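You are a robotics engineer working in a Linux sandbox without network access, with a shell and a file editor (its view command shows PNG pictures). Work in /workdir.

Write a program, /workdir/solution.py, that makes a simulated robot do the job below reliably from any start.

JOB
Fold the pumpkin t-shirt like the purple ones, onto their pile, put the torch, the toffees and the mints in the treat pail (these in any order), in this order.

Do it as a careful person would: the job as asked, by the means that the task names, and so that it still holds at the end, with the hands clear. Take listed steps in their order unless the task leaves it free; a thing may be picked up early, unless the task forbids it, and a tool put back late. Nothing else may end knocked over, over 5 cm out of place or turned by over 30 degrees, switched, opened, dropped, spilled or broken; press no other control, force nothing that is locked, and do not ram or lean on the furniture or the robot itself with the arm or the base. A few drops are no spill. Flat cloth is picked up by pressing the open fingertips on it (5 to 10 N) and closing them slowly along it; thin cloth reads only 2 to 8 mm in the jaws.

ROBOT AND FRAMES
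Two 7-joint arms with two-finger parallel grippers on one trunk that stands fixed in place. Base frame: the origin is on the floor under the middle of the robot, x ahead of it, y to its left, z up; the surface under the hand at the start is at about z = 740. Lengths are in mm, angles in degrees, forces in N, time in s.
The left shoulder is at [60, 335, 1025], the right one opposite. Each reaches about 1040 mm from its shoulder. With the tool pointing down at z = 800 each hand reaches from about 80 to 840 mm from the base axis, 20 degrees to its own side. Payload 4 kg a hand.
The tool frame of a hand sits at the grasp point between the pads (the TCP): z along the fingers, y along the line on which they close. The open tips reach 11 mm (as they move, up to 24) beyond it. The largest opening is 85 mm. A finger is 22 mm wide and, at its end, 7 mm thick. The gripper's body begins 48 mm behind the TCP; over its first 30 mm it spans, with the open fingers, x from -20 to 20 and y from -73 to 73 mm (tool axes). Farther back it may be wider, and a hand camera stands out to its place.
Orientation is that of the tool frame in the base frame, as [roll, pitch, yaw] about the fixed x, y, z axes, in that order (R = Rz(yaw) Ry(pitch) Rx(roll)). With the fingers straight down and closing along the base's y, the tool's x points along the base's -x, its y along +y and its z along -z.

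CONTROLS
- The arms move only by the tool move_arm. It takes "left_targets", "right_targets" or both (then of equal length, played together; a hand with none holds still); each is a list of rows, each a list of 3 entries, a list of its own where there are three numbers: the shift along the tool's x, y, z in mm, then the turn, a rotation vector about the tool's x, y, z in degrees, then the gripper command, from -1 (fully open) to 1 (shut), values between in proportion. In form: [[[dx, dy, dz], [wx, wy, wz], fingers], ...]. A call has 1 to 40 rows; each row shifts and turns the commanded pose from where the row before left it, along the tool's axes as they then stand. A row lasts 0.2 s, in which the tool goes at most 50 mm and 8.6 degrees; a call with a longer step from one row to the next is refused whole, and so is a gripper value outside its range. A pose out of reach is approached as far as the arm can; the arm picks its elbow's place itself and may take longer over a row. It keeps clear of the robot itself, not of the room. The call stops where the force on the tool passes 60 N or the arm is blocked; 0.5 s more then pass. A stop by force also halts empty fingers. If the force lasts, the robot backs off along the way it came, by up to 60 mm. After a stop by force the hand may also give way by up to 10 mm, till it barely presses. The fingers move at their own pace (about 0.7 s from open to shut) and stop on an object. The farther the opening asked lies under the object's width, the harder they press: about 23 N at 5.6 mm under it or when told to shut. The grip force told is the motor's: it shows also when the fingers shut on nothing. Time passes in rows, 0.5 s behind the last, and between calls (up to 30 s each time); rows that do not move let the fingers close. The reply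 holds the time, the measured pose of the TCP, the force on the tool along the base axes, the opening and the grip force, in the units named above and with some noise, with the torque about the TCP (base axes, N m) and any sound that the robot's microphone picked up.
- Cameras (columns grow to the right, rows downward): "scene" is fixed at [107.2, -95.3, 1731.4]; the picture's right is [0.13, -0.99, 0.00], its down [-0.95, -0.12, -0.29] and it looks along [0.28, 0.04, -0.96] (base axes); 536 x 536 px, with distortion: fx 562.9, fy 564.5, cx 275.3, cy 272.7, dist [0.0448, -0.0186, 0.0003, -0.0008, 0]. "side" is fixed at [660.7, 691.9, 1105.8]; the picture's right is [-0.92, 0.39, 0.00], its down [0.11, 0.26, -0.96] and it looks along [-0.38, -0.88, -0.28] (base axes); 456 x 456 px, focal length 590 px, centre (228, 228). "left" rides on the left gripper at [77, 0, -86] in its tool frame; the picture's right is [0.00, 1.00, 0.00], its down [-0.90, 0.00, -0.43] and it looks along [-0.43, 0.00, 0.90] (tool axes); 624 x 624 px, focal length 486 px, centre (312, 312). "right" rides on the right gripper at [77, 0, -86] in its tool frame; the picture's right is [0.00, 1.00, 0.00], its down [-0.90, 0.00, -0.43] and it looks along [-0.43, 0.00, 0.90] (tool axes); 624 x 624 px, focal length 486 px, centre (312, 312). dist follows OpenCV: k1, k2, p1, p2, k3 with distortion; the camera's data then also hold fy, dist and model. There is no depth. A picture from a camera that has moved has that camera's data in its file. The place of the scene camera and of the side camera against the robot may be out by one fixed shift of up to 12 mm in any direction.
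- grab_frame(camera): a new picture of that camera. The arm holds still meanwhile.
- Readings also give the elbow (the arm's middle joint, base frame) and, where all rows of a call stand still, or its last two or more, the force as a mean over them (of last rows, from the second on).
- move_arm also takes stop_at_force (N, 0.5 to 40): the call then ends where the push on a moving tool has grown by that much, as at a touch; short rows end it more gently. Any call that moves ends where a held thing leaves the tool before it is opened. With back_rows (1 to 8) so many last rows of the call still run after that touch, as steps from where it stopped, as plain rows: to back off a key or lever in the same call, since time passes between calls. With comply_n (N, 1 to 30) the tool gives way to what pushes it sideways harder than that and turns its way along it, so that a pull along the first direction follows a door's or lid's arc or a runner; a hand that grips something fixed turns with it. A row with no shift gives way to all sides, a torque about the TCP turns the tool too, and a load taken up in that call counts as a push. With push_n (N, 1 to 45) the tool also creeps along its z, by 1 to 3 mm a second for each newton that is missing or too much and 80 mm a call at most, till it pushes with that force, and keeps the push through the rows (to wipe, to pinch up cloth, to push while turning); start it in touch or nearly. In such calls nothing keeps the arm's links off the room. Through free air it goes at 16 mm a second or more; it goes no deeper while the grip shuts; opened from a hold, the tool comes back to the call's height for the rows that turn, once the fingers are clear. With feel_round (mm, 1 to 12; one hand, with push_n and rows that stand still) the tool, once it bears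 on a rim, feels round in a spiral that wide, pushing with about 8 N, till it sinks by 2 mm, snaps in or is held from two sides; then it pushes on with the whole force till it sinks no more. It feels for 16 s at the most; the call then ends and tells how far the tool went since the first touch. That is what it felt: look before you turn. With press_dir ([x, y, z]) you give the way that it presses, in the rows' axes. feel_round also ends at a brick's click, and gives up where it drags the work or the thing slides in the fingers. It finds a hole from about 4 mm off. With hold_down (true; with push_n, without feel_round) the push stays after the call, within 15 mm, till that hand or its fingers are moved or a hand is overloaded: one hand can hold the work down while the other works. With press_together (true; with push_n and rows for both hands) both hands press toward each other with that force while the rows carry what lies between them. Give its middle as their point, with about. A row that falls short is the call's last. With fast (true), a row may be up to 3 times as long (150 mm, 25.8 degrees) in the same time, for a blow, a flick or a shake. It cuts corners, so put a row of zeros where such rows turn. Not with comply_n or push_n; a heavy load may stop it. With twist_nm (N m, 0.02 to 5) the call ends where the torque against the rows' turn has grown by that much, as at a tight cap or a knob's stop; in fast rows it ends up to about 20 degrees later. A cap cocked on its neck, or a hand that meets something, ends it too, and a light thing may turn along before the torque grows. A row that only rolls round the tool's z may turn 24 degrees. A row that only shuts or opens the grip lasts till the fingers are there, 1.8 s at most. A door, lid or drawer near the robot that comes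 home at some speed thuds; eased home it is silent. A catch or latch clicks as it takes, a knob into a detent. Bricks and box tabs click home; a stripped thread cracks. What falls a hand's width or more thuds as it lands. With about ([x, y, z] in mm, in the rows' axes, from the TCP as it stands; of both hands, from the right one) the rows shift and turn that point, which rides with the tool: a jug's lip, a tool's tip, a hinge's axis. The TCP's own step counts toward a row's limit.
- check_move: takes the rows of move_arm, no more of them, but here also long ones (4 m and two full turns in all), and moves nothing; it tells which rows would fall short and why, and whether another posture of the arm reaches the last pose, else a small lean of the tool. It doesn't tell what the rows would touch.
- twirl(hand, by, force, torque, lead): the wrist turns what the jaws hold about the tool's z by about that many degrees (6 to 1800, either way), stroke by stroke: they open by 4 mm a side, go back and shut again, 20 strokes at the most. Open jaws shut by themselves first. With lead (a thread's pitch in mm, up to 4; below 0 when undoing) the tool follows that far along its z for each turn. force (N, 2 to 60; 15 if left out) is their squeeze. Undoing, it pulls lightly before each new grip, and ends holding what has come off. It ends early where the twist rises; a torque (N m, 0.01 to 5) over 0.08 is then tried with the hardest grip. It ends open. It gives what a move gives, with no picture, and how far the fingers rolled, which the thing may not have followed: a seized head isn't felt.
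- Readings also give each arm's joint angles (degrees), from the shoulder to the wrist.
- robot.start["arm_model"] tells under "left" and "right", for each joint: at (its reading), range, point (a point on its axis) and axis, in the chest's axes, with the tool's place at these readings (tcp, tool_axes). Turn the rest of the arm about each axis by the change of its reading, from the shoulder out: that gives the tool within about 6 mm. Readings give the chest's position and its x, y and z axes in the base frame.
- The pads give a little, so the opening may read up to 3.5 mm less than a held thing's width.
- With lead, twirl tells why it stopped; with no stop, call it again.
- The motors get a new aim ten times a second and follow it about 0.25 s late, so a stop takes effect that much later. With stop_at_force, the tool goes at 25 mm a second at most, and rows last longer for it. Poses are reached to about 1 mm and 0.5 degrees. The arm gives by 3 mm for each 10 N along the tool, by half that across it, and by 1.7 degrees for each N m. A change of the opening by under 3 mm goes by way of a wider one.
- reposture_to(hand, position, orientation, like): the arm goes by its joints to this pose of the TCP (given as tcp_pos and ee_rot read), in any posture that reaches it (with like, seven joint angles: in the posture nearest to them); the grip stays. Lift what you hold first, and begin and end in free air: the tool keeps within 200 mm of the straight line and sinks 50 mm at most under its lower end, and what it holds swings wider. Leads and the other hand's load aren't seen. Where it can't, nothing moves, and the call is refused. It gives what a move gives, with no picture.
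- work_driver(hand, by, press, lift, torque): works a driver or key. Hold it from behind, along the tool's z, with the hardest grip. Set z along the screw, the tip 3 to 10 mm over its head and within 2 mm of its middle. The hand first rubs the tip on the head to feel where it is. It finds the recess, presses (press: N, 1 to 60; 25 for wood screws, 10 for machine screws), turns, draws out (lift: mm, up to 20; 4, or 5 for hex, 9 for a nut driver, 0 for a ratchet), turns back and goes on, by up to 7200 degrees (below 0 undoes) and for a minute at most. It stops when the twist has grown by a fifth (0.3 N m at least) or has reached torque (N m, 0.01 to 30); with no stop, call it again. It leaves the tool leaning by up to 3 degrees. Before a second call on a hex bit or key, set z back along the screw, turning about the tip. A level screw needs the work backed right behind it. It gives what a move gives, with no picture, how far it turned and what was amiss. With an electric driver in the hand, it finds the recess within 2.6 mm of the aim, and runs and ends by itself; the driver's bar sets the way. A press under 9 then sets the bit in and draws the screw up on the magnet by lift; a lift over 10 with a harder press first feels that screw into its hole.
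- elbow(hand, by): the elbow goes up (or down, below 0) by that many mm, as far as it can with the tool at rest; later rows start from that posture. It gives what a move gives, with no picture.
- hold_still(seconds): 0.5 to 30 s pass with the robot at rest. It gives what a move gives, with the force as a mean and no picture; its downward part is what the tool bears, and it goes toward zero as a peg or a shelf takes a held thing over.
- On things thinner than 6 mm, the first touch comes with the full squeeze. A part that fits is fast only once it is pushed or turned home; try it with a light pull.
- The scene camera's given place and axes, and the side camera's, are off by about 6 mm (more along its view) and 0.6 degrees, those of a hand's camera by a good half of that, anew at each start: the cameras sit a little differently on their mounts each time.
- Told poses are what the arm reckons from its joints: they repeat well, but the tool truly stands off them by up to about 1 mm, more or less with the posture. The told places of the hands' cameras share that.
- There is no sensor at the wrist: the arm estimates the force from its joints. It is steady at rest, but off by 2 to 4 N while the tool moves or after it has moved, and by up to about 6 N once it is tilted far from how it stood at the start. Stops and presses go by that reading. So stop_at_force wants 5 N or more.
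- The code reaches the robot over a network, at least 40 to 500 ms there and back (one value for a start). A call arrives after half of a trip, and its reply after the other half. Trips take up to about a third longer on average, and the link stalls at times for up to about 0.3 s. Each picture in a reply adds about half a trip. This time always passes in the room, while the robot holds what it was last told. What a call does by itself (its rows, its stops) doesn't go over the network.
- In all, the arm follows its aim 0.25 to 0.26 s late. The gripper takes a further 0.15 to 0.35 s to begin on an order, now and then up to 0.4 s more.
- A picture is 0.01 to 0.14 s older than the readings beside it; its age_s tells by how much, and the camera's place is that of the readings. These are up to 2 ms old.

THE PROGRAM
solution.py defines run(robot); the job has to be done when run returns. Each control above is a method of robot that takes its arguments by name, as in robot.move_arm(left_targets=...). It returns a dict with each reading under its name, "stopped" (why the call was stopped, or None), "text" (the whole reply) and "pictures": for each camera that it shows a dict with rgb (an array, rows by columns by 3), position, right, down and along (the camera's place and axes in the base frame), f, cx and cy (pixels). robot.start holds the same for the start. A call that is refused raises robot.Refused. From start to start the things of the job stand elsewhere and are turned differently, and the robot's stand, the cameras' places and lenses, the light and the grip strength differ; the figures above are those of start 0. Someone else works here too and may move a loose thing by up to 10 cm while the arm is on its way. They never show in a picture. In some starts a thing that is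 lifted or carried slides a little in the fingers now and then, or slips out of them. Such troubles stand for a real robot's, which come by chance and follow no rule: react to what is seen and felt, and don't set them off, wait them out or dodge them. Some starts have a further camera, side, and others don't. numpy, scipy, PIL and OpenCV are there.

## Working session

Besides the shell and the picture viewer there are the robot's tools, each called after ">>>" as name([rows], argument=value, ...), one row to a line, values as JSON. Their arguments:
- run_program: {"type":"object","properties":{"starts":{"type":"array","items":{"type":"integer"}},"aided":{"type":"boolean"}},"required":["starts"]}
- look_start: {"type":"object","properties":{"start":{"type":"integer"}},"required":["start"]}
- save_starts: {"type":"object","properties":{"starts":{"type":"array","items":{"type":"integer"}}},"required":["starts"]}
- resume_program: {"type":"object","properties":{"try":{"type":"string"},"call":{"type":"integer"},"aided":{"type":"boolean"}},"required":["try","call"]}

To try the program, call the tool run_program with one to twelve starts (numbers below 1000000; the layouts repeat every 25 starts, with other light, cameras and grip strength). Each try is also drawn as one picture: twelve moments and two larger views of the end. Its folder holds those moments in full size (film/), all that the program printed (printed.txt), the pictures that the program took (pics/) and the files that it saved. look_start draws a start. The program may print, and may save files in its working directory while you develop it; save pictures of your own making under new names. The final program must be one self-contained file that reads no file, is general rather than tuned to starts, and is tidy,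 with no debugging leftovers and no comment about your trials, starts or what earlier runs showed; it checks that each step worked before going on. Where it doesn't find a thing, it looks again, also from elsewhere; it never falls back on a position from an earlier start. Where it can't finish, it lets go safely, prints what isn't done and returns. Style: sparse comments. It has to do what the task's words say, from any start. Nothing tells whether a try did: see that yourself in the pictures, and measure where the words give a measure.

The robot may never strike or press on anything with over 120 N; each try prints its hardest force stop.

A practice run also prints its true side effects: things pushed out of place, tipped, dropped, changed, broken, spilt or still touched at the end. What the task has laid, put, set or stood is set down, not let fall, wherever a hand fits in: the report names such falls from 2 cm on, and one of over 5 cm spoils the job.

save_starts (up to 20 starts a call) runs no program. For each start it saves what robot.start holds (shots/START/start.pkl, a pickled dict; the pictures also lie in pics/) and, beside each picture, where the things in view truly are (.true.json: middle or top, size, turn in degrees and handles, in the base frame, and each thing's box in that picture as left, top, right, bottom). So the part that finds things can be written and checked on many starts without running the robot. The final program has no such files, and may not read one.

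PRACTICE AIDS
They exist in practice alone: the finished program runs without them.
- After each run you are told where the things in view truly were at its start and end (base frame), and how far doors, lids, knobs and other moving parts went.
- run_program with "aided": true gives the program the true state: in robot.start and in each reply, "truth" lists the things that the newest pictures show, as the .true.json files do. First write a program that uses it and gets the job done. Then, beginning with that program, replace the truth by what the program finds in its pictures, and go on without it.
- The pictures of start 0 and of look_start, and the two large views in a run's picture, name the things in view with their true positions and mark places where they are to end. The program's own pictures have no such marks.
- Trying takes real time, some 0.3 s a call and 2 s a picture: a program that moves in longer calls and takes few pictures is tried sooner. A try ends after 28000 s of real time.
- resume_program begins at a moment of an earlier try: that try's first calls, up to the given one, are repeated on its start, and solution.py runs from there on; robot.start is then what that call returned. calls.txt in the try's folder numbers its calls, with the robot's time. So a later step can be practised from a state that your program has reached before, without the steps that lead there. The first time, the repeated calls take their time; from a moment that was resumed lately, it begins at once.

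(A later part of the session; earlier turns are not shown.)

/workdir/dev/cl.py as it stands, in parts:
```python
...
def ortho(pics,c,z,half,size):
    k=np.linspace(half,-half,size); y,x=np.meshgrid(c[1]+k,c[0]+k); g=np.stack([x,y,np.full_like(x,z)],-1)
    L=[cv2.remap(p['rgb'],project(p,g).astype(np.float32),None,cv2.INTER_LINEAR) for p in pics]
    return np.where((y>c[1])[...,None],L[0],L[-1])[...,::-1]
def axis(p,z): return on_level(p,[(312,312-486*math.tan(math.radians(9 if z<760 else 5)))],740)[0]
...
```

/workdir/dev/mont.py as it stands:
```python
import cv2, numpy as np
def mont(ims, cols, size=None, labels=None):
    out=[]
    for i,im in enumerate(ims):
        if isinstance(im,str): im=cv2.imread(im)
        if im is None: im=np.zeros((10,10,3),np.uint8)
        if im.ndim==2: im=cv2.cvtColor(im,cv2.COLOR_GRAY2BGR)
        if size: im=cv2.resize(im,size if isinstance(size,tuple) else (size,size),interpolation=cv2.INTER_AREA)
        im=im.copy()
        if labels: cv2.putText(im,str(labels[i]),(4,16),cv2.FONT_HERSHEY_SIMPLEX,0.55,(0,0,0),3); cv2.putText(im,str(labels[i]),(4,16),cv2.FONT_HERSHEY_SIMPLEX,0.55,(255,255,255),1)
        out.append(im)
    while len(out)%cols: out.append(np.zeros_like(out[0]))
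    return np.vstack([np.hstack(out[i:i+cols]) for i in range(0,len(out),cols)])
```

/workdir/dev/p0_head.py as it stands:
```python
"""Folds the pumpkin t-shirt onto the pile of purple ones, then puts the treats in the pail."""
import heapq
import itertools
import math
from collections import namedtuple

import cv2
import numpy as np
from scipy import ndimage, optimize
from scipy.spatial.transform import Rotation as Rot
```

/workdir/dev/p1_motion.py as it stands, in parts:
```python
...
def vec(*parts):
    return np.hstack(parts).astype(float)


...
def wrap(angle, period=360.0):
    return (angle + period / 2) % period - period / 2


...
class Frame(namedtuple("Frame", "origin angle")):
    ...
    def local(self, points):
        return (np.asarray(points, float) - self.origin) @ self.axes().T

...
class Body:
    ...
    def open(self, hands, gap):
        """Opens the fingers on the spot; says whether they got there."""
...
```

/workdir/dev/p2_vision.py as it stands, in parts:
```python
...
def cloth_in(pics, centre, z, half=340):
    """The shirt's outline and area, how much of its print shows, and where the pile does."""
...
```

```bash
cd /workdir; cat dev/p0_head.py dev/p1_motion.py dev/p2_vision.py dev/p3_room.py | sed -n 352,628p
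```

```text
            "shirt": (a - 0.1 * b > 0.11) & (b > -0.18) & (b > a - 0.4) & (b < a + 0.4) & (lit > 45)
            | (rgb[..., 0] > 245) & (a > -0.08) & (b > 0.16) & (b < 0.48),
            "print": (lit < 0.68 * lit0) & (a < 0.15) & (b < -0.05) & (b > -0.5),
            "pile": (b < -0.55) & (a > -0.12) & (lit > 35),
            "pail": (a < -0.3) & (b > 0.1) & (lit > 20),
            "torch": (b > 0.5) & (a > -0.24) & (a < 0.15) & (lit > 60),
            "toffees": (a < -0.28) & (b < -0.56) & (lit > 40),
            "mints": (a > 0.17) & (b < a - 0.44) & (b > -0.5) & (b < 0.25) & (lit > 50),
        }
        masks = {name: morph(m, cv2.MORPH_OPEN, 2 if name in ("mints", "toffees") else 3) for name, m in masks.items()}
        glare, _ = ndimage.label((b < -0.2) & (lit > 0.85 * lit0))
        small = np.bincount(glare.ravel()) < 12000
        for name in ("mints", "toffees"):
            touching = np.bincount(glare[morph(masks[name], cv2.MORPH_DILATE, 3)], minlength=len(small)) > 5
            masks[name] |= (small & touching)[glare]
        pic["masks"] = masks
    return pic["masks"]


def blobs(mask, least=30):
    """The connected patches of a mask, largest first."""
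    count, labels, stats, _ = cv2.connectedComponentsWithStats(mask.astype(np.uint8))
    order = sorted(range(1, count), key=lambda i: -stats[i, cv2.CC_STAT_AREA])
    return [labels == i for i in order[:3] if stats[i, cv2.CC_STAT_AREA] >= least]


def contour(mask):
    found, _ = cv2.findContours(mask.astype(np.uint8), cv2.RETR_EXTERNAL, cv2.CHAIN_APPROX_NONE)
    return max(found, key=cv2.contourArea)[:, 0].astype(float)


def from_above(pics, name, centre, z, half=340):
    """A mask laid out on the level z at 1 mm a cell; of two pictures, each gives its own side."""
    x, y = np.meshgrid(centre[0] + np.arange(-half, half), centre[1] + np.arange(-half, half))
    grid = np.stack([x, y, np.full_like(x, z)], -1)
    layers = [cv2.remap(colours(pic)[name].astype(np.float32), project(pic, grid).astype(np.float32), None,
                        cv2.INTER_LINEAR) > 0.5 for pic in pics]
    return np.where(y > centre[1], layers[0], layers[-1])


Cloth = namedtuple("Cloth", "outline area printed purple")


def cloth_in(pics, centre, z, half=340):
    """The shirt's outline and area, how much of its print shows, and where the pile does."""
    orange, dark, purple = (from_above(pics, name, centre, z, half) for name in ("shirt", "print", "pile"))
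    patches = blobs(morph(orange, cv2.MORPH_CLOSE, 5), 4000)
    if not patches:
        return None
    shirt = ndimage.binary_fill_holes(patches[0] | (dark & morph(patches[0], cv2.MORPH_CLOSE, 45)))
    shirt = blobs(morph(shirt, cv2.MORPH_OPEN, 3))[0]
    printed, corner = (dark & morph(shirt, cv2.MORPH_ERODE, 9)).sum(), centre[:2] - half
    return Cloth(contour(shirt) + corner, shirt.sum(), printed, np.argwhere(purple.T) + corner)


def rings(*parts):
    return np.array([vec(r * unit(a), z) for r, z in parts for a in range(0, 360, 10)])


def rolled(points, radius):
    """A round shape laid on its side, with its axis along x."""
    return points[:, ::-1] + (-points[:, 2].max() / 2, 0, radius)


def brick(*size):
    return np.array(list(itertools.product((-0.5, 0.5), (-0.5, 0.5), (0, 1)))) * size


# A grip: the width between the pads, the fingertips' height, the hand's yaw on the thing (None: any), its place along it.
Grip = namedtuple("Grip", "width z yaw along", defaults=(None, 0.0))
Shape = namedtuple("Shape", "points grips turns", defaults=((), (0,)))
PAIL_FLOOR, PAIL_RIM, PAIL_RADIUS, PILE_HEIGHT = 4.0, 100.0, 75.0, 42.0
TIN, TORCH, HALF_TURN = rings((24, 0), (24, 30)), rings((20, 0), (20, 22), (14.5, 85)), (0, 45, 90, 135)
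SHAPES = {
    "toffees": [Shape(TIN, [Grip(48, 9)]), Shape(rolled(TIN, 24), [Grip(30, 18, 90)], HALF_TURN)],
    "mints": [Shape(brick(55, 36, 24), [Grip(36, 7, 0), Grip(55, 7, 90)], HALF_TURN),
              Shape(brick(55, 24, 36), [Grip(24, 12, 0), Grip(55, 12, 90)], HALF_TURN),
              Shape(brick(36, 24, 55), [Grip(24, 30, 0), Grip(36, 30, 90)], HALF_TURN)],
    "torch": [Shape(TORCH, [Grip(29, 64)]), Shape(rolled(TORCH, 20), [Grip(40, 8, 0, -33)], range(0, 360, 60))],
    "pail": [Shape(rings((65, 0), (PAIL_RADIUS, PAIL_RIM)))],
    "pile": [Shape(brick(222, 184, 38))],
}
WAYS = np.array([unit(a) for a in range(0, 360, 15)])


class Thing(namedtuple("Thing", "place turn shape trust")):
    """trust: 0 for a glimpse, 1 from a fixed camera, 2 from a hand's."""

    @property
    def radius(self):
        return np.linalg.norm(self.shape.points[:, :2], axis=1).max()

    @property
    def height(self):
        return self.shape.points[:, 2].max()


def find(pic, name):
    """Fits the thing's shapes to those parts of its silhouette that stand free."""
    masks = colours(pic)
    ground = np.pad(np.any([m for key, m in masks.items() if key != "print"], 0), 8)
    for patch in blobs(morph(masks[name], cv2.MORPH_CLOSE, 9)):
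        edge = contour(patch)
        usual = SHAPES[name][0]
        middle = on_level(pic, edge.mean(0), TABLE + usual.points[:, 2].mean())[0]
        scale = norm(pic["position"] - vec(middle, TABLE)) / pic["f"]
        share = patch.sum() * scale ** 2 / np.prod(np.ptp(usual.points[:, :2], axis=0))
        if not (0.2 < share < 6 and 150 < middle[0] < 1200):
            continue
        extent = edge @ WAYS.T
        u, v = np.round(edge[extent.argmax(0)] + 6 * WAYS).astype(int).T + 8
        free = ground[v, u]
        if free.sum() < 10:
            return Thing(middle, 0.0, usual, 0)

        def misfit(q, shape):
            points = Rot.from_euler("z", q[2], degrees=True).apply(shape.points) + vec(q[:2], TABLE)
            gaps = (project(pic, points) @ WAYS.T).max(0) - extent.max(0) - q[3]
            return vec(gaps[free], q[3] - 1.0)

        shapes = SHAPES[name] if pic["hand"] and free.sum() >= 18 and scale < 0.9 else [usual]
        fits = [(optimize.least_squares(misfit, vec(middle, turn, 1), loss="soft_l1", args=(shape,), max_nfev=25), shape)
                for shape in shapes for turn in shape.turns]
        best, shape = min(fits, key=lambda f: f[0].cost * (1 if f[1] is usual else 2.5))
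        sound = np.percentile(abs(best.fun), 80) * scale < (9.0 if name == "pile" else 3.5)
        return Thing(best.x[:2] if sound else middle, best.x[2], shape, sound * (1 + pic["hand"]))
    return None


def rim_in(pic, guess):
    """The middle of the pail from the part of its rim that a camera right over it sees."""
    masks = colours(pic)
    green = morph(masks["pail"], cv2.MORPH_CLOSE, 7)
    v, u = np.nonzero(green & ~morph(green, cv2.MORPH_ERODE, 3) & morph(masks["wood"], cv2.MORPH_DILATE, 11))
    if len(u) < 200:
        return None
    edge = on_level(pic, np.c_[u, v], TABLE + PAIL_RIM - 1)
    fit = optimize.least_squares(lambda c: np.linalg.norm(edge - c, axis=1) - PAIL_RADIUS, guess, loss="cauchy", f_scale=2.0)
    on_rim = edge[abs(fit.fun) < 2.5] - fit.x
    return fit.x if len(on_rim) > 0.5 * len(edge) and norm(on_rim.mean(0)) < 0.93 * PAIL_RADIUS else None

# ---------------------------------------------------------------- treats and pail

TREATS = ("toffees", "mints", "torch")
# Where each treat stands in the pail: its direction, taken from the arm's, and its distance from the middle.
SLOTS = {"toffees": (75.0, 32.0), "mints": (-75.0, 29.0), "torch": (165.0, 37.0)}
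WORK_HALF_WIDTH = 285.0
OVERHEAD, SKIM = TABLE + 170.0, 12.0


class Room:
    """Knows where the things stand, and moves the rigid ones."""

    def __init__(self, body):
        self.body = body
        self.things = {}
        self.heap = self.table = self.pail_home = self.slot_way = None
        self.rests = {h: look_pose(h, (580, SIDE[h] * 640), 560, 0, 3) for h in HANDS}

    def notice(self, pic):
        for name in SHAPES:
            seen, known = find(pic, name), self.things.get(name)
            if seen and (not known or seen.trust >= max(known.trust, 1)):
                self.things[name] = seen
        return pic

    def survey(self):
        body, pics = self.body, []
        self.things = {}
        body.rise(HANDS, OVERHEAD + 60)
        inward = {h: look_pose(h, (560, SIDE[h] * 270), 560, -SIDE[h] * 90, 5) for h in HANDS}
        for hand in HANDS:
            body.settle(hand, inward[hand])
        for views in (inward, self.rests):
            body.travel(views)
            pics += [self.notice(body.picture(hand)) for hand in HANDS]
        wood = [on_level(pic, contour(patch), TABLE) for pic in pics for patch in blobs(colours(pic)["wood"], 40000)[:1]]
        if not wood:
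            raise Failed("the table is not in view")
        self.table = cv2.convexHull(np.vstack(wood).astype(np.float32))
        pics.append(self.notice(body.picture("scene")))
        heaps = [on_level(pic, contour(patch), TABLE + 30) for pic in pics for patch in blobs(colours(pic)["shirt"], 1500)[:1]]
        if heaps:
            widest = max(heaps, key=lambda outline: cv2.contourArea(outline.astype(np.float32)))
            self.heap = (widest.min(0) + widest.max(0)) / 2

    def on_table(self, point):
        """How far the point lies inside the table's edge."""
        return cv2.pointPolygonTest(self.table, (float(point[0]), float(point[1])), True)

    def use(self, hand):
        """Takes the other hand out of the way."""
        for other in HANDS:
            if other != hand and self.body.aim[other].distance(self.rests[other]) > 20:
                self.body.rise([other], OVERHEAD)
                self.body.travel({other: self.rests[other]})

    def hands_for(self, point):
        """Both hands, the one that suits this place first."""
        return HANDS if norm(point - SHOULDER["left"][:2]) < max(715.0, norm(point - SHOULDER["right"][:2])) else HANDS[::-1]

    def locate(self, name, hand=None, yaw=None):
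        """Looks closely at the thing, from another side or all over the table if it must."""
        height = {"pile": 440.0, "pail": 380.0}.get(name, 330.0)
        for turn, higher in ((0, 0), (0, 0), (50, 120), (0, 0), (-50, 60), (0, 0)):
            if name not in self.things:
                self.survey()
                continue
            place = self.things[name].place
            eye = hand or self.hands_for(place)[0]
            self.use(eye)
            self.body.rise([eye], OVERHEAD)
            view = azimuth(eye, place) if yaw is None else yaw
            self.body.travel({eye: look_pose(eye, place, height + higher, view + turn)})
            pic = self.body.picture(eye)
            seen = find(self.notice(pic), name)
            if seen:
                self.things[name] = seen
                if seen.trust and norm(seen.place - place) < 70:
                    return seen
            elif higher:
                del self.things[name]
        raise Failed(f"the {name} cannot be found")

    def obstacles(self, *besides):
        found = [(t.place, t.radius, t.height) for n, t in self.things.items() if n not in besides]
        return found + ([(self.heap, 100.0, 110.0)] if self.heap is not None else [])

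    def clearance(self, p, *besides):
        """How far fingers, held thing, knuckles, wrist and camera stay from other things, up to 15 mm."""
        jaw = p.gap / 2
        parts = np.array([(0, 0, 0, 30), (0, jaw + 2, 0, 12), (0, jaw + 17, -50, 17), (0, 52, -90, 18), (0, 0, -120, 46), (77, 0, -110, 22)])
        places = p.tip + p.rot().apply(np.vstack([parts[:, :3], parts[:, :3] * (1, -1, 1)]))
        sizes = np.tile(parts[:, 3], 2)
        return min([15.0] + [np.where(places[:, 2] - 0.6 * sizes < TABLE + height,
                                      np.linalg.norm(places[:, :2] - place, axis=1) - radius - sizes, 15.0).min()
                             for place, radius, height in self.obstacles(*besides)])

    def route(self, name, hand, start, end):
        """Poses that carry a treat just clear of the table round the other things, or else over them."""
        a, b = start.moved(0, 0, SKIM).but(gap=end.gap), end.moved(0, 0, SKIM)
        least = min(self.clearance(a, name), self.clearance(b, name), 12.0) - 2.0
        corners = [place + (radius + (105 if height > 60 else 60)) * unit(angle)
                   for place, radius, height in self.obstacles(name, "pile") for angle in range(0, 360, 30)]
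        stops = [a, b]
        for corner in corners:
            gone, left = norm(corner - a.tip[:2]), norm(corner - b.tip[:2])
            stop = a.toward(b, gone / (gone + left)).but(tip=vec(corner, a.tip[2]))
            if self.on_table(corner) > 35:
                stops.append(stop)

        def free(p, q):
            between = (p.toward(q, t) for t in np.linspace(0, 1, 3 + int(p.distance(q) / 20))[1:])
            return all(self.clearance(r, name) > least and reaches(hand, r) for r in between)

        queue, reached = [(0.0, 0.0, (0,))], set()
        while queue:
            _, length, path = heapq.heappop(queue)
            if path[-1] in reached or len(path) > 1 and not free(stops[path[-2]], stops[path[-1]]):
                continue
            if path[-1] == 1:
                return [stops[i] for i in path]
            reached.add(path[-1])
            for i in set(range(len(stops))) - reached:
                longer = length + norm(stops[i].tip - stops[path[-1]].tip) + 20
                heapq.heappush(queue, (longer + norm(stops[i].tip - b.tip), longer, path + (i,)))
        return [a.moved(0, 0, PAIL_RIM + 15), b.moved(0, 0, PAIL_RIM + 15), b]

    def grasps(self, name, hand, leans, widest):
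        thing = self.things[name]
        for rank, grip in enumerate(g for g in thing.shape.grips if g.width <= widest):
            spot = thing.place + grip.along * unit(thing.turn)
            way = azimuth(hand, spot)
            turns = range(-105, 106, 15) if grip.yaw is None else [wrap(thing.turn + grip.yaw + k - way) for k in (0, 180)]
            for turn, lean in itertools.product(turns, leans):
                p = pose(vec(spot, TABLE + grip.z), way + turn, unit(way + turn) * lean, min(grip.width + 28.0, OPEN))
                if reaches(hand, p) and reaches(hand, p.moved(0, 0, 60)):
```

```bash
cd /workdir; cat > dev/final.sh <<'E'
cd /workdir; cat dev/p0_head.py dev/p1_motion.py dev/p2_vision.py dev/p3_room.py dev/p4_shirt.py dev/p5_run.py > solution.py; python3 -m py_compile solution.py; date
E
for f in p0_head p1_motion p2_vision p3_room p4_shirt p5_run; do echo "== $f"; head -3 dev/$f.py | cat -A | cut -c1-60; tail -3 dev/$f.py | cat -A | cut -c1-60; done; cat dev/t_dry.py | head -60; head -20 runs/030_start2146/calls.txt; python3 -m pyflakes --version
```

```text
== p0_head
"""Folds the pumpkin t-shirt onto the pile of purple ones, t
import heapq$
import itertools$
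from scipy import ndimage, optimize$
from scipy.spatial.transform import Rotation as Rot$
$
== p1_motion
# ----------------------------------------------------------
$
TABLE = 740.0$
        return remounted(pic, np.median(self.tips[camera], 0
$
$
== p2_vision
# ----------------------------------------------------------
$
def project(pic, points):$
    on_rim = edge[abs(fit.fun) < 2.5] - fit.x$
    return fit.x if len(on_rim) > 0.5 * len(edge) and norm(o
$
== p3_room
# ----------------------------------------------------------
$
TREATS = ("toffees", "mints", "torch")$
                return$
        raise Failed(f"the {name} did not get into the pail"
$
== p4_shirt
# ----------------------------------------------------------
$
# A flat shirt: how far its top edge lies behind the collar'
            except Failed:$
                break$
        return max(edges, size) <= 25$
== p5_run
$
$
# ----------------------------------------------------------
        except (Failed, robot.Refused) as reason:$
            print(f"Not done: putting the pail back; {reason
    stand_clear(room)$
import sys,os,time; os.chdir('/tmp')
exec(''.join(open(f'/workdir/dev/{n}.py').read() for n in ('p0_head','p1_motion','p2_vision','p3_room','p4_shirt')))
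np.set_printoptions(suppress=True, linewidth=200, precision=0)
class FB:
    def __init__(s): s.aim={h:pose((500,SIDE[h]*300,1000)) for h in HANDS}; s.log=[]
    def move(s,*legs,**k):
        for l in legs:
            for h in HANDS:
                if h in l: s.aim[h]=l[h]; s.log.append((h,l[h]))
        return True
    def travel(s,g): s.move(g)
    def rise(s,*a): pass
    def open(s,*a): return True
    def gap(s,h): return 3
    def keep_elbow_out(s,h): pass
Shirt.holds_both_halves=lambda *a:True
def poly(pts):
    pts=np.array(pts,float); return np.vstack([np.linspace(a,b,int(norm(b-a))+1) for a,b in zip(pts,np.roll(pts,-1,0))])
half=[(13,0),(11,25),(4,42),(-1,52),(13,68),(24,90),(41,130),(100,240),(185,200),(160,163),(445,158)]
mir=lambda h:[(s,-t) for s,t in h[::-1]]
sh_=[(13,0),(-1,52),(25,92),(445,92)]
flat,one,strip=poly(half+mir(half)),poly(half+mir(sh_)),poly(sh_+mir(sh_))
up=poly([(390,-200),(390,200),(300,200),(300,150),(40,150),(40,-150),(300,-150),(300,-200)])
pk=poly([(-110,-95),(110,-95),(110,95),(-110,95)])
for (x,y),pile in (((325,0),(555,-585)),((327,150),(555,-235)),((427,-155),(655,-835)),((427,0),(655,-535)),((325,-105),(455,-735)),((427,-75),(655,-735)),((325,0),(455,-835))):
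    b=FB(); r=Room(b); sh=Shirt(r,(x,y)); r.heap=vec(500,y)
    at=vec(x+25,y); looks=[up+(x,y),flat+at,up+(x,y),flat+at,one+at,strip+at,pk+at+(335,0)]; areas=[110000,120000,110000,148000,1,1,1]
    sh.look=lambda z=0:Cloth(looks.pop(0),areas.pop(0),0,[])
    sh.heap_grips=lambda:{h:pinch_pose(h,(500,y+SIDE[h]*60),0) for h in HANDS}
    seq=[pk+at+(335,0),pk+(pile[0]+15,y),pk+pile+(0,25),pk+pile+(-20,0),pk+pile]
    sh.look_at=lambda p,z:(look_pose("right", p, 430, above=5),Cloth(seq.pop(0),1,1,[]))[1]
    r.locate=lambda *a:namedtuple('T','place turn')(vec(pile),0.0)
    try:
        p=sh.fold(); n=len(b.log); sh.pile_up(p); print(x,y,pile,'ok',len(looks),len(seq),max(norm(p.lean) for h,p in b.log[:n]), b.log[-4][1])
        if len(sys.argv)>1:
            for h,p in b.log[n:]: print(h,p)
            break
    except Failed as e: print(x,y,pile,e,len(looks),len(seq))
1 3.0 s reposture_to
2 6.3 s reposture_to
3 7.1 s move_arm
4 7.3 s grab_frame
5 7.7 s grab_frame
6 11.5 s move_arm
7 11.6 s grab_frame
8 12.0 s grab_frame
9 12.4 s grab_frame
10 18.8 s reposture_to
11 19.6 s move_arm
12 19.7 s grab_frame
13 21.9 s move_arm
14 22.1 s grab_frame
15 23.4 s move_arm
16 25.4 s move_arm
17 27.9 s move_arm
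18 29.7 s move_arm
19 30.9 s move_arm
20 32.5 s move_arm
python3.13: No module named pyflakes
```

```bash
cd /workdir; echo >> dev/p2_vision.py; echo >> dev/p3_room.py; python3 dev/t_dry.py | cut -c1-150; sh dev/final.sh; wc solution.py; grep -nE 'open\(|pickle|note\(|truth|print\(' solution.py | cut -c1-160; cp solution.py dev/final_a.py
```

```text
325 0 (555, -585) ok 0 0 45.0 Pose(tip=array([ 649., -585.,  795.]), yaw=-89.99999999999999, lean=array([-10.,   0.]), gap=0.0)
327 150 (555, -235) ok 0 0 45.0 Pose(tip=array([ 649., -235.,  795.]), yaw=90.0, lean=array([-10.,   0.]), gap=0.0)
427 -155 (655, -835) ok 0 1 45.0 Pose(tip=array([ 657., -912.,  795.]), yaw=0.0, lean=array([45.,  5.]), gap=0.0)
427 0 (655, -535) ok 0 0 48.44202385568573 Pose(tip=array([ 749., -535.,  795.]), yaw=-90.00000000000001, lean=array([ -3., -35.]), gap=0.0)
325 -105 (455, -735) ok 0 0 45.0 Pose(tip=array([ 549., -735.,  795.]), yaw=-90.0, lean=array([-10.,   0.]), gap=0.0)
427 -75 (655, -735) ok 0 1 52.45194970582292 Pose(tip=array([ 657., -812.,  795.]), yaw=0.0, lean=array([21.,  7.]), gap=0.0)
325 0 (455, -835) ok 0 0 45.0 Pose(tip=array([ 549., -835.,  795.]), yaw=-90.0, lean=array([-7., -9.]), gap=0.0)
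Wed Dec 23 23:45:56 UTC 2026
 1323  8128 66323 solution.py
260:    def open(self, hands, gap):
669:        wedged = not body.open([hand], gap)
1038:            body.open(empty, wide)
1044:        body.open(hands, gap)
1309:            print("Not done: the shirt lies on its pile, but over 25 mm off the pile's size or edges.")
1316:        print(f"Not done: {', '.join(undone)}; {reason}.")
1322:            print(f"Not done: putting the pail back; {reason}.")
```

>>> run_program(starts=[2150,2152,2154,2156,2158,2160,2162,2164,2166,2168,2171,2173], aided=false)

```text
start 2150: the program ran to its end; ended at 457 s after 219 calls; force stops 0; side effects: none; picture: runs/031_start2150/film.png
truly, at the start (base frame, mm): pumpkin t-shirt middle [573.0, -347.0, 775.0], its own corners (two of the hem, then the upper outer ends) [[528.0, -357.0, 743.0], [569.0, -359.0, 741.0], [626.0, -414.0, 741.0], [543.0, -247.0, 741.0]], the middle of its top edge [625.0, -328.0, 746.0], 21% lying open; torch middle [402.0, 203.0, 782.0], turned 5.0 degrees; treat pail top [551.0, -10.0, 744.0], turned 165.0 degrees; toffees middle [498.0, 200.0, 755.0], turned -78.0 degrees; mints middle [336.0, 12.0, 752.0], turned 129.0 degrees; treat pail middle [551.0, -10.0, 790.0], turned 165.0 degrees
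truly, at the end (base frame, mm): pumpkin t-shirt middle [488.0, -682.0, 796.0], its own corners (two of the hem, then the upper outer ends) [[570.0, -650.0, 788.0], [558.0, -719.0, 790.0], [500.0, -645.0, 812.0], [513.0, -608.0, 796.0]], the middle of its top edge [599.0, -683.0, 783.0], 26% lying open; torch middle [529.0, 23.0, 786.0], turned -19.0 degrees; treat pail top [553.0, -6.0, 744.0], turned 163.0 degrees; toffees middle [575.0, 13.0, 759.0], turned -93.0 degrees; mints middle [543.0, -32.0, 756.0], turned 70.0 degrees; folded t-shirt middle [505.0, -697.0, 771.0], turned -88.0 degrees; folded t-shirt middle [515.0, -682.0, 750.0], turned -91.0 degrees

start 2152: the program ran to its end; ended at 319 s after 140 calls; force stops 0; side effects: none; picture: runs/031_start2152/film.png
truly, at the start (base frame, mm): pumpkin t-shirt middle [625.0, -214.0, 775.0], its own corners (two of the hem, then the upper outer ends) [[585.0, -238.0, 743.0], [626.0, -228.0, 741.0], [696.0, -263.0, 741.0], [567.0, -128.0, 741.0]], the middle of its top edge [669.0, -180.0, 746.0], 21% lying open; torch middle [572.0, 39.0, 782.0], turned 42.0 degrees; treat pail top [717.0, 56.0, 744.0], turned -118.0 degrees; toffees middle [543.0, 297.0, 755.0], turned -171.0 degrees; mints middle [639.0, 216.0, 752.0], turned -67.0 degrees; treat pail middle [717.0, 56.0, 790.0], turned -118.0 degrees
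truly, at the end (base frame, mm): pumpkin t-shirt middle [681.0, 0.0, 749.0], its own corners (two of the hem, then the upper outer ends) [[852.0, 104.0, 766.0], [870.0, -29.0, 760.0], [567.0, -5.0, 767.0], [669.0, 153.0, 746.0]], the middle of its top edge [476.0, 8.0, 742.0], 54% lying open; torch middle [481.0, 432.0, 782.0], turned 40.0 degrees; treat pail top [714.0, 65.0, 749.0], turned -122.0 degrees; toffees middle [454.0, 353.0, 755.0], turned -148.0 degrees; mints middle [571.0, 399.0, 752.0], turned -68.0 degrees
Not done: folding the shirt onto its pile, putting the toffees in the pail, putting the mints in the pail, putting the torch in the pail; the right hand does not get to [594. 237. 910.].

start 2154: the program ran to its end; ended at 495 s after 236 calls; force stops 0; side effects: none; picture: runs/031_start2154/film.png
truly, at the start (base frame, mm): pumpkin t-shirt middle [670.0, -104.0, 775.0], its own corners (two of the hem, then the upper outer ends) [[625.0, -109.0, 743.0], [666.0, -116.0, 741.0], [717.0, -175.0, 741.0], [650.0, -1.0, 741.0]], the middle of its top edge [724.0, -89.0, 746.0], 20% lying open; torch middle [504.0, 169.0, 782.0], turned -8.0 degrees; treat pail top [663.0, 135.0, 744.0], turned 25.0 degrees; toffees middle [606.0, 313.0, 755.0], turned 124.0 degrees; mints middle [464.0, 253.0, 752.0], turned 56.0 degrees; treat pail middle [663.0, 135.0, 790.0], turned 25.0 degrees
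truly, at the end (base frame, mm): pumpkin t-shirt middle [648.0, -528.0, 795.0], its own corners (two of the hem, then the upper outer ends) [[730.0, -505.0, 786.0], [706.0, -565.0, 791.0], [647.0, -556.0, 787.0], [680.0, -487.0, 794.0]], the middle of its top edge [761.0, -531.0, 783.0], 26% lying open; torch middle [634.0, 164.0, 786.0], turned -36.0 degrees; treat pail top [662.0, 140.0, 744.0], turned 20.0 degrees; toffees middle [679.0, 168.0, 759.0], turned 139.0 degrees; mints middle [662.0, 117.0, 756.0], turned -92.0 degrees

start 2156: the program ran to its end; ended at 326 s after 166 calls; force stops 0; side effects: none; picture: runs/031_start2156/film.png
truly, at the start (base frame, mm): pumpkin t-shirt middle [561.0, 68.0, 775.0], its own corners (two of the hem, then the upper outer ends) [[521.0, 46.0, 743.0], [561.0, 54.0, 741.0], [630.0, 17.0, 741.0], [505.0, 155.0, 741.0]], the middle of its top edge [605.0, 101.0, 747.0], 21% lying open; torch middle [564.0, 580.0, 782.0], turned 26.0 degrees; treat pail top [722.0, 448.0, 744.0], turned -107.0 degrees; toffees middle [520.0, 297.0, 755.0], turned -96.0 degrees; mints middle [474.0, 512.0, 752.0], turned -8.0 degrees
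truly, at the end (base frame, mm): pumpkin t-shirt middle [543.0, -334.0, 796.0], its own corners (two of the hem, then the upper outer ends) [[616.0, -323.0, 788.0], [617.0, -351.0, 794.0], [539.0, -345.0, 786.0], [574.0, -253.0, 795.0]], the middle of its top edge [660.0, -340.0, 783.0], 27% lying open; torch middle [688.0, 442.0, 786.0], turned 25.0 degrees; treat pail top [724.0, 447.0, 744.0], turned -106.0 degrees; toffees middle [726.0, 475.0, 759.0], turned -20.0 degrees; mints middle [736.0, 422.0, 756.0], turned -65.0 degrees

start 2158: the program ran to its end; ended at 407 s after 211 calls; force stops 0; side effects: none; picture: runs/031_start2158/film.png
truly, at the start (base frame, mm): pumpkin t-shirt middle [503.0, -121.0, 775.0], its own corners (two of the hem, then the upper outer ends) [[464.0, -145.0, 743.0], [504.0, -135.0, 741.0], [574.0, -169.0, 741.0], [444.0, -36.0, 741.0]], the middle of its top edge [547.0, -87.0, 747.0], 21% lying open; torch middle [258.0, 202.0, 782.0], turned 54.0 degrees; treat pail top [575.0, 238.0, 744.0], turned -56.0 degrees; toffees middle [423.0, 314.0, 755.0], turned 164.0 degrees; mints middle [354.0, 158.0, 752.0], turned -36.0 degrees; treat pail middle [575.0, 238.0, 790.0], turned -56.0 degrees
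truly, at the end (base frame, mm): pumpkin t-shirt middle [439.0, -429.0, 795.0], its own corners (two of the hem, then the upper outer ends) [[502.0, -390.0, 790.0], [496.0, -457.0, 789.0], [478.0, -460.0, 796.0], [448.0, -375.0, 796.0]], the middle of its top edge [557.0, -432.0, 784.0], 28% lying open; torch middle [543.0, 256.0, 786.0], turned 42.0 degrees; treat pail top [577.0, 241.0, 744.0], turned -55.0 degrees; toffees middle [588.0, 267.0, 759.0], turned -158.0 degrees; mints middle [579.0, 214.0, 756.0], turned -85.0 degrees

start 2160: the program ran to its end; ended at 457 s after 217 calls; force stops 0; side effects: none; picture: runs/031_start2160/film.png
truly, at the start (base frame, mm): pumpkin t-shirt middle [496.0, -272.0, 775.0], its own corners (two of the hem, then the upper outer ends) [[451.0, -284.0, 743.0], [492.0, -285.0, 741.0], [551.0, -337.0, 741.0], [461.0, -173.0, 741.0]], the middle of its top edge [546.0, -250.0, 746.0], 20% lying open; torch middle [430.0, 91.0, 782.0], turned -24.0 degrees; treat pail top [594.0, 55.0, 744.0], turned -111.0 degrees; toffees middle [335.0, 144.0, 755.0], turned 133.0 degrees; mints middle [431.0, 10.0, 752.0], turned 124.0 degrees; treat pail middle [594.0, 55.0, 790.0], turned -111.0 degrees
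truly, at the end (base frame, mm): pumpkin t-shirt middle [488.0, -682.0, 796.0], its own corners (two of the hem, then the upper outer ends) [[575.0, -643.0, 793.0], [570.0, -708.0, 790.0], [499.0, -650.0, 810.0], [498.0, -690.0, 788.0]], the middle of its top edge [601.0, -684.0, 784.0], 25% lying open; torch middle [565.0, 81.0, 786.0], turned -58.0 degrees; treat pail top [593.0, 58.0, 744.0], turned -116.0 degrees; toffees middle [612.0, 81.0, 759.0], turned -65.0 degrees; mints middle [585.0, 32.0, 756.0], turned 77.0 degrees; folded t-shirt middle [505.0, -685.0, 771.0], turned -89.0 degrees; folded t-shirt middle [515.0, -680.0, 750.0], turned -91.0 degrees

start 2162: the program ran to its end; ended at 453 s after 203 calls; force stops 0; side effects: none; picture: runs/031_start2162/film.png
truly, at the start (base frame, mm): pumpkin t-shirt middle [525.0, -101.0, 775.0], its own corners (two of the hem, then the upper outer ends) [[481.0, -90.0, 743.0], [516.0, -111.0, 741.0], [543.0, -185.0, 741.0], [543.0, 2.0, 741.0]], the middle of its top edge [580.0, -106.0, 746.0], 20% lying open; torch middle [456.0, 258.0, 782.0], turned -146.0 degrees; treat pail top [632.0, 262.0, 744.0], turned -90.0 degrees; toffees middle [478.0, 109.0, 755.0], turned -47.0 degrees; mints middle [333.0, 272.0, 752.0], turned 173.0 degrees; treat pail middle [632.0, 262.0, 790.0], turned -90.0 degrees
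truly, at the end (base frame, mm): pumpkin t-shirt middle [497.0, -540.0, 795.0], its own corners (two of the hem, then the upper outer ends) [[584.0, -532.0, 795.0], [582.0, -569.0, 794.0], [481.0, -579.0, 790.0], [526.0, -446.0, 799.0]], the middle of its top edge [608.0, -553.0, 783.0], 26% lying open; torch middle [599.0, 279.0, 786.0], turned -143.0 degrees; treat pail top [632.0, 262.0, 744.0], turned -90.0 degrees; toffees middle [648.0, 291.0, 759.0], turned 5.0 degrees; mints middle [637.0, 235.0, 756.0], turned 98.0 degrees; folded t-shirt middle [505.0, -535.0, 771.0], turned -89.0 degrees

start 2164: the program ran to its end; ended at 606 s after 280 calls; force stops 0; side effects: none; picture: runs/031_start2164/film.png
truly, at the start (base frame, mm): pumpkin t-shirt middle [518.0, -269.0, 775.0], its own corners (two of the hem, then the upper outer ends) [[478.0, -292.0, 743.0], [519.0, -282.0, 741.0], [589.0, -318.0, 741.0], [460.0, -183.0, 741.0]], the middle of its top edge [562.0, -235.0, 746.0], 21% lying open; torch middle [435.0, -54.0, 782.0], turned 67.0 degrees; treat pail top [636.0, 90.0, 744.0], turned -123.0 degrees; toffees middle [477.0, 26.0, 755.0], turned -39.0 degrees; mints middle [385.0, 116.0, 752.0], turned 84.0 degrees; treat pail middle [636.0, 90.0, 790.0], turned -123.0 degrees
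truly, at the end (base frame, mm): pumpkin t-shirt middle [540.0, -626.0, 794.0], its own corners (two of the hem, then the upper outer ends) [[623.0, -622.0, 788.0], [620.0, -660.0, 790.0], [600.0, -591.0, 795.0], [508.0, -608.0, 790.0]], the middle of its top edge [657.0, -633.0, 783.0], 27% lying open; torch middle [614.0, 112.0, 786.0], turned 50.0 degrees; treat pail top [643.0, 91.0, 744.0], turned -113.0 degrees; toffees middle [661.0, 115.0, 759.0], turned 21.0 degrees; mints middle [638.0, 64.0, 756.0], turned 82.0 degrees; folded t-shirt middle [556.0, -639.0, 771.0], turned -88.0 degrees

start 2166: the program ran to its end; ended at 394 s after 203 calls; force stops 0; side effects: none; picture: runs/031_start2166/film.png
truly, at the start (base frame, mm): pumpkin t-shirt middle [609.0, 61.0, 775.0], its own corners (two of the hem, then the upper outer ends) [[563.0, 65.0, 743.0], [602.0, 50.0, 741.0], [640.0, -18.0, 741.0], [609.0, 166.0, 741.0]], the middle of its top edge [664.0, 65.0, 746.0], 21% lying open; torch middle [466.0, 294.0, 782.0], turned 150.0 degrees; treat pail top [678.0, 364.0, 744.0], turned -68.0 degrees; toffees middle [471.0, 569.0, 755.0], turned -51.0 degrees; mints middle [422.0, 399.0, 752.0], turned -5.0 degrees
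truly, at the end (base frame, mm): pumpkin t-shirt middle [591.0, -292.0, 797.0], its own corners (two of the hem, then the upper outer ends) [[678.0, -282.0, 796.0], [675.0, -319.0, 789.0], [566.0, -306.0, 795.0], [613.0, -304.0, 788.0]], the middle of its top edge [702.0, -308.0, 787.0], 24% lying open; torch middle [642.0, 377.0, 786.0], turned 134.0 degrees; treat pail top [678.0, 369.0, 744.0], turned -69.0 degrees; toffees middle [683.0, 398.0, 759.0], turned -62.0 degrees; mints middle [686.0, 343.0, 756.0], turned -72.0 degrees

start 2168: the program ran to its end; ended at 554 s after 256 calls; force stops 0; side effects: none; picture: runs/031_start2168/film.png
truly, at the start (base frame, mm): pumpkin t-shirt middle [681.0, -328.0, 775.0], its own corners (two of the hem, then the upper outer ends) [[639.0, -348.0, 743.0], [680.0, -341.0, 741.0], [748.0, -381.0, 741.0], [629.0, -238.0, 741.0]], the middle of its top edge [727.0, -297.0, 747.0], 21% lying open; torch middle [575.0, -60.0, 782.0], turned -26.0 degrees; treat pail top [721.0, 33.0, 744.0], turned -126.0 degrees; toffees middle [670.0, 298.0, 755.0], turned 96.0 degrees; mints middle [554.0, 16.0, 752.0], turned 162.0 degrees; treat pail middle [721.0, 33.0, 790.0], turned -126.0 degrees
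truly, at the end (base frame, mm): pumpkin t-shirt middle [652.0, -641.0, 796.0], its own corners (two of the hem, then the upper outer ends) [[726.0, -604.0, 790.0], [726.0, -667.0, 795.0], [683.0, -649.0, 787.0], [648.0, -580.0, 792.0]], the middle of its top edge [766.0, -651.0, 783.0], 26% lying open; torch middle [673.0, 69.0, 786.0], turned -53.0 degrees; treat pail top [701.0, 45.0, 744.0], turned -124.0 degrees; toffees middle [721.0, 67.0, 759.0], turned -171.0 degrees; mints middle [696.0, 18.0, 756.0], turned 81.0 degrees

start 2171: the program ran to its end; ended at 501 s after 235 calls; force stops 0; side effects: none; picture: runs/031_start2171/film.png
truly, at the start (base frame, mm): pumpkin t-shirt middle [745.0, -250.0, 775.0], its own corners (two of the hem, then the upper outer ends) [[705.0, -272.0, 743.0], [745.0, -263.0, 741.0], [815.0, -300.0, 741.0], [689.0, -162.0, 741.0]], the middle of its top edge [789.0, -217.0, 746.0], 21% lying open; torch middle [633.0, 242.0, 782.0], turned 92.0 degrees; treat pail top [676.0, 72.0, 744.0], turned 10.0 degrees; toffees middle [480.0, -44.0, 755.0], turned 141.0 degrees; mints middle [506.0, 105.0, 752.0], turned -98.0 degrees; treat pail middle [676.0, 72.0, 790.0], turned 10.0 degrees
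truly, at the end (base frame, mm): pumpkin t-shirt middle [649.0, -638.0, 795.0], its own corners (two of the hem, then the upper outer ends) [[733.0, -631.0, 789.0], [741.0, -673.0, 796.0], [666.0, -599.0, 795.0], [642.0, -542.0, 795.0]], the middle of its top edge [753.0, -649.0, 788.0], 25% lying open; torch middle [647.0, 99.0, 786.0], turned 83.0 degrees; treat pail top [677.0, 77.0, 744.0], turned 15.0 degrees; toffees middle [695.0, 101.0, 759.0], turned -138.0 degrees; mints middle [675.0, 52.0, 756.0], turned -98.0 degrees

start 2173: the program ran to its end; ended at 540 s after 253 calls; force stops 0; side effects: none; picture: runs/031_start2173/film.png
truly, at the start (base frame, mm): pumpkin t-shirt middle [503.0, -95.0, 775.0], its own corners (two of the hem, then the upper outer ends) [[458.0, -103.0, 743.0], [499.0, -107.0, 741.0], [553.0, -164.0, 741.0], [477.0, 6.0, 741.0]], the middle of its top edge [555.0, -77.0, 746.0], 21% lying open; torch middle [466.0, 386.0, 782.0], turned 19.0 degrees; treat pail top [619.0, 184.0, 744.0], turned -56.0 degrees; toffees middle [369.0, -11.0, 755.0], turned 162.0 degrees; mints middle [298.0, 40.0, 752.0], turned -83.0 degrees; treat pail middle [619.0, 184.0, 790.0], turned -56.0 degrees
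truly, at the end (base frame, mm): pumpkin t-shirt middle [439.0, -537.0, 796.0], its own corners (two of the hem, then the upper outer ends) [[543.0, -520.0, 785.0], [527.0, -552.0, 793.0], [444.0, -527.0, 789.0], [430.0, -486.0, 791.0]], the middle of its top edge [548.0, -531.0, 787.0], 24% lying open; torch middle [590.0, 205.0, 786.0], turned 1.0 degrees; treat pail top [621.0, 188.0, 744.0], turned -57.0 degrees; toffees middle [634.0, 212.0, 759.0], turned 178.0 degrees; mints middle [619.0, 160.0, 756.0], turned -90.0 degrees; folded t-shirt middle [455.0, -535.0, 771.0], turned -89.0 degrees
```

```bash
cd /workdir; cat runs/031_start2152/calls.txt | tail -32; ls runs/031_start2152/pics/*.png | tail -12; cat runs/031_start2152/pics/$(ls runs/031_start2152/pics | grep json | tail -1)
```

```text
108 233.8 s grab_frame
109 237.9 s move_arm
110 241.8 s move_arm
111 249.6 s move_arm
112 254.1 s move_arm
113 256.0 s move_arm
114 257.6 s move_arm
115 259.0 s move_arm
116 262.9 s move_arm
117 263.3 s grab_frame
118 263.9 s grab_frame
119 268.8 s move_arm
120 272.7 s move_arm
121 274.5 s move_arm
122 276.1 s move_arm
123 280.4 s move_arm
124 285.5 s move_arm
125 289.4 s reposture_to
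126 291.4 s move_arm
127 291.8 s grab_frame
128 294.3 s move_arm
129 294.7 s grab_frame
130 296.8 s move_arm
131 299.5 s move_arm
132 302.5 s move_arm
133 306.8 s move_arm
134 309.6 s move_arm
135 310.8 s move_arm
136 312.1 s move_arm
137 314.0 s move_arm
138 314.4 s grab_frame
139 318.4 s move_arm
runs/031_start2152/pics/098_right.png
runs/031_start2152/pics/109_left.png
runs/031_start2152/pics/110_right.png
runs/031_start2152/pics/123_left.png
runs/031_start2152/pics/124_right.png
runs/031_start2152/pics/135_left.png
runs/031_start2152/pics/136_right.png
runs/031_start2152/pics/147_left.png
runs/031_start2152/pics/148_right.png
runs/031_start2152/pics/160_left.png
runs/031_start2152/pics/162_left.png
runs/031_start2152/pics/172_left.png
{"position": [653.6, 84.7, 1120.3], "right": [-0.3888, -0.9213, -0.0026], "down": [-0.9213, 0.3888, -0.0068], "along": [0.0072, -0.0002, -1.0], "f": 486.1, "cx": 312.0, "cy": 312.0, "age_s": 0.097}
```

View /workdir/runs/031_start2152/film.png

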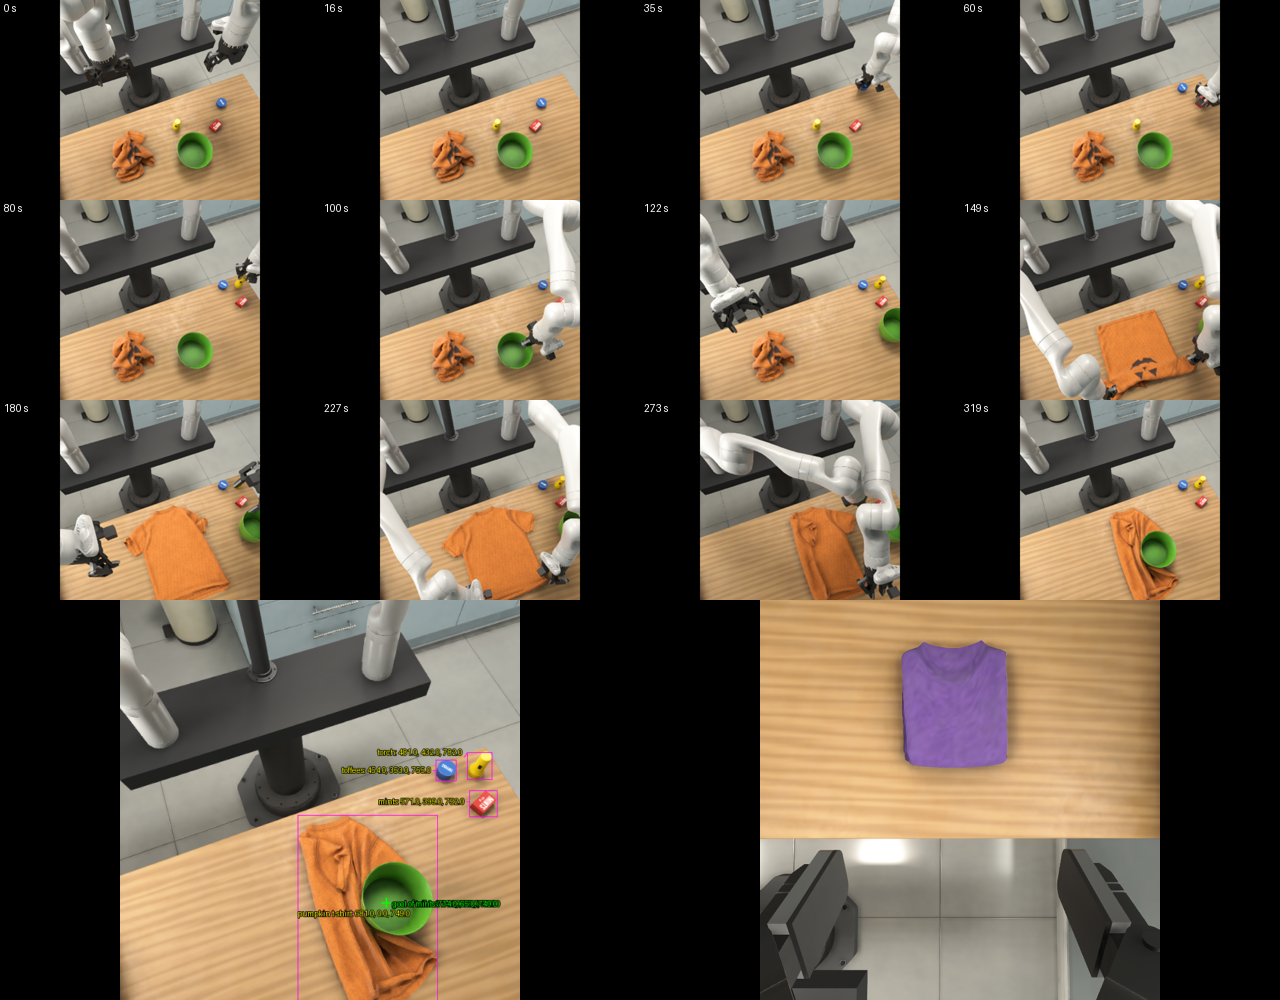

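```bash
cd /workdir; ls runs/031_start2150/film; cat > dev/fin.py <<'E'
"""montage from a final build's pictures: the last look at the shirt on the pile, and the film's end view"""
import sys,os,glob,json; RUN=sys.argv[1]; KS=eval(sys.argv[2]) if len(sys.argv)>2 else None; sys.argv=['x']
exec(open('/workdir/dev/cl.py').read().split("if __name__")[0])
def load(f):
    d=json.load(open(f[:-4]+'.json')); d={k:np.array(v,float) if isinstance(v,list) else v for k,v in d.items()}
    d['rgb']=cv2.imread(f)[...,::-1].copy(); d['hand']=True; return d
if __name__=='__main__':
    rows=[]
    for r in sorted(glob.glob(f'/workdir/runs/{RUN}_start*')):
        k=int(r.split('start')[-1])
        if KS and k not in KS: continue
        for f in sorted(glob.glob(r+'/pics/*right.png'))[::-1]:
            p=load(f)
            if abs(p['position'][2]-1170)>4: continue
            c=axis(p,795); cl=cloth_in([p],c,792,260)
            if cl and abs(cl.outline.mean(0)-c).max()<70 and cl.area<70000:
                m,s,a=cv2.minAreaRect(cl.outline.astype(np.float32)); fr=Frame(vec(m),wrap(a,90)); sz=np.ptp(fr.local(cl.outline),axis=0)
                print(k,os.path.basename(f),np.round(m),f'a{fr.angle:.1f}',sz.round())
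                rows.append((f'{k} {sz[0]:.0f}x{sz[1]:.0f}',ortho([p],vec(m),792,150,480))); break
    cv2.imwrite('/workdir/viz/m2.png',mont([c[1] for c in rows],4,480,[c[0] for c in rows]))
E
python3 dev/fin.py 031
```

```text
00_0s.png
01_19s.png
02_46s.png
03_70s.png
04_96s.png
05_125s.png
06_151s.png
07_193s.png
08_243s.png
09_310s.png
10_385s.png
11_457s.png
2150 183_right.png [ 498. -686.] a1.7 [214. 190.]
2152 083_right.png [ 615. -205.] a3.7 [193. 167.]
2154 205_right.png [ 657. -533.] a-1.8 [222. 188.]
2156 135_right.png [ 565. -332.] a0.0 [232. 190.]
2158 171_right.png [ 456. -428.] a-2.8 [234. 194.]
2160 182_right.png [ 506. -683.] a0.0 [219. 176.]
2162 158_right.png [ 510. -537.] a-2.1 [222. 196.]
2164 238_right.png [ 553. -631.] a-2.0 [221. 195.]
2166 167_right.png [ 605. -290.] a-2.6 [229. 182.]
2168 227_right.png [ 667. -638.] a1.1 [229. 189.]
2171 203_right.png [ 667. -637.] a-1.5 [225. 197.]
2173 220_right.png [ 454. -540.] a3.9 [218. 185.]
```

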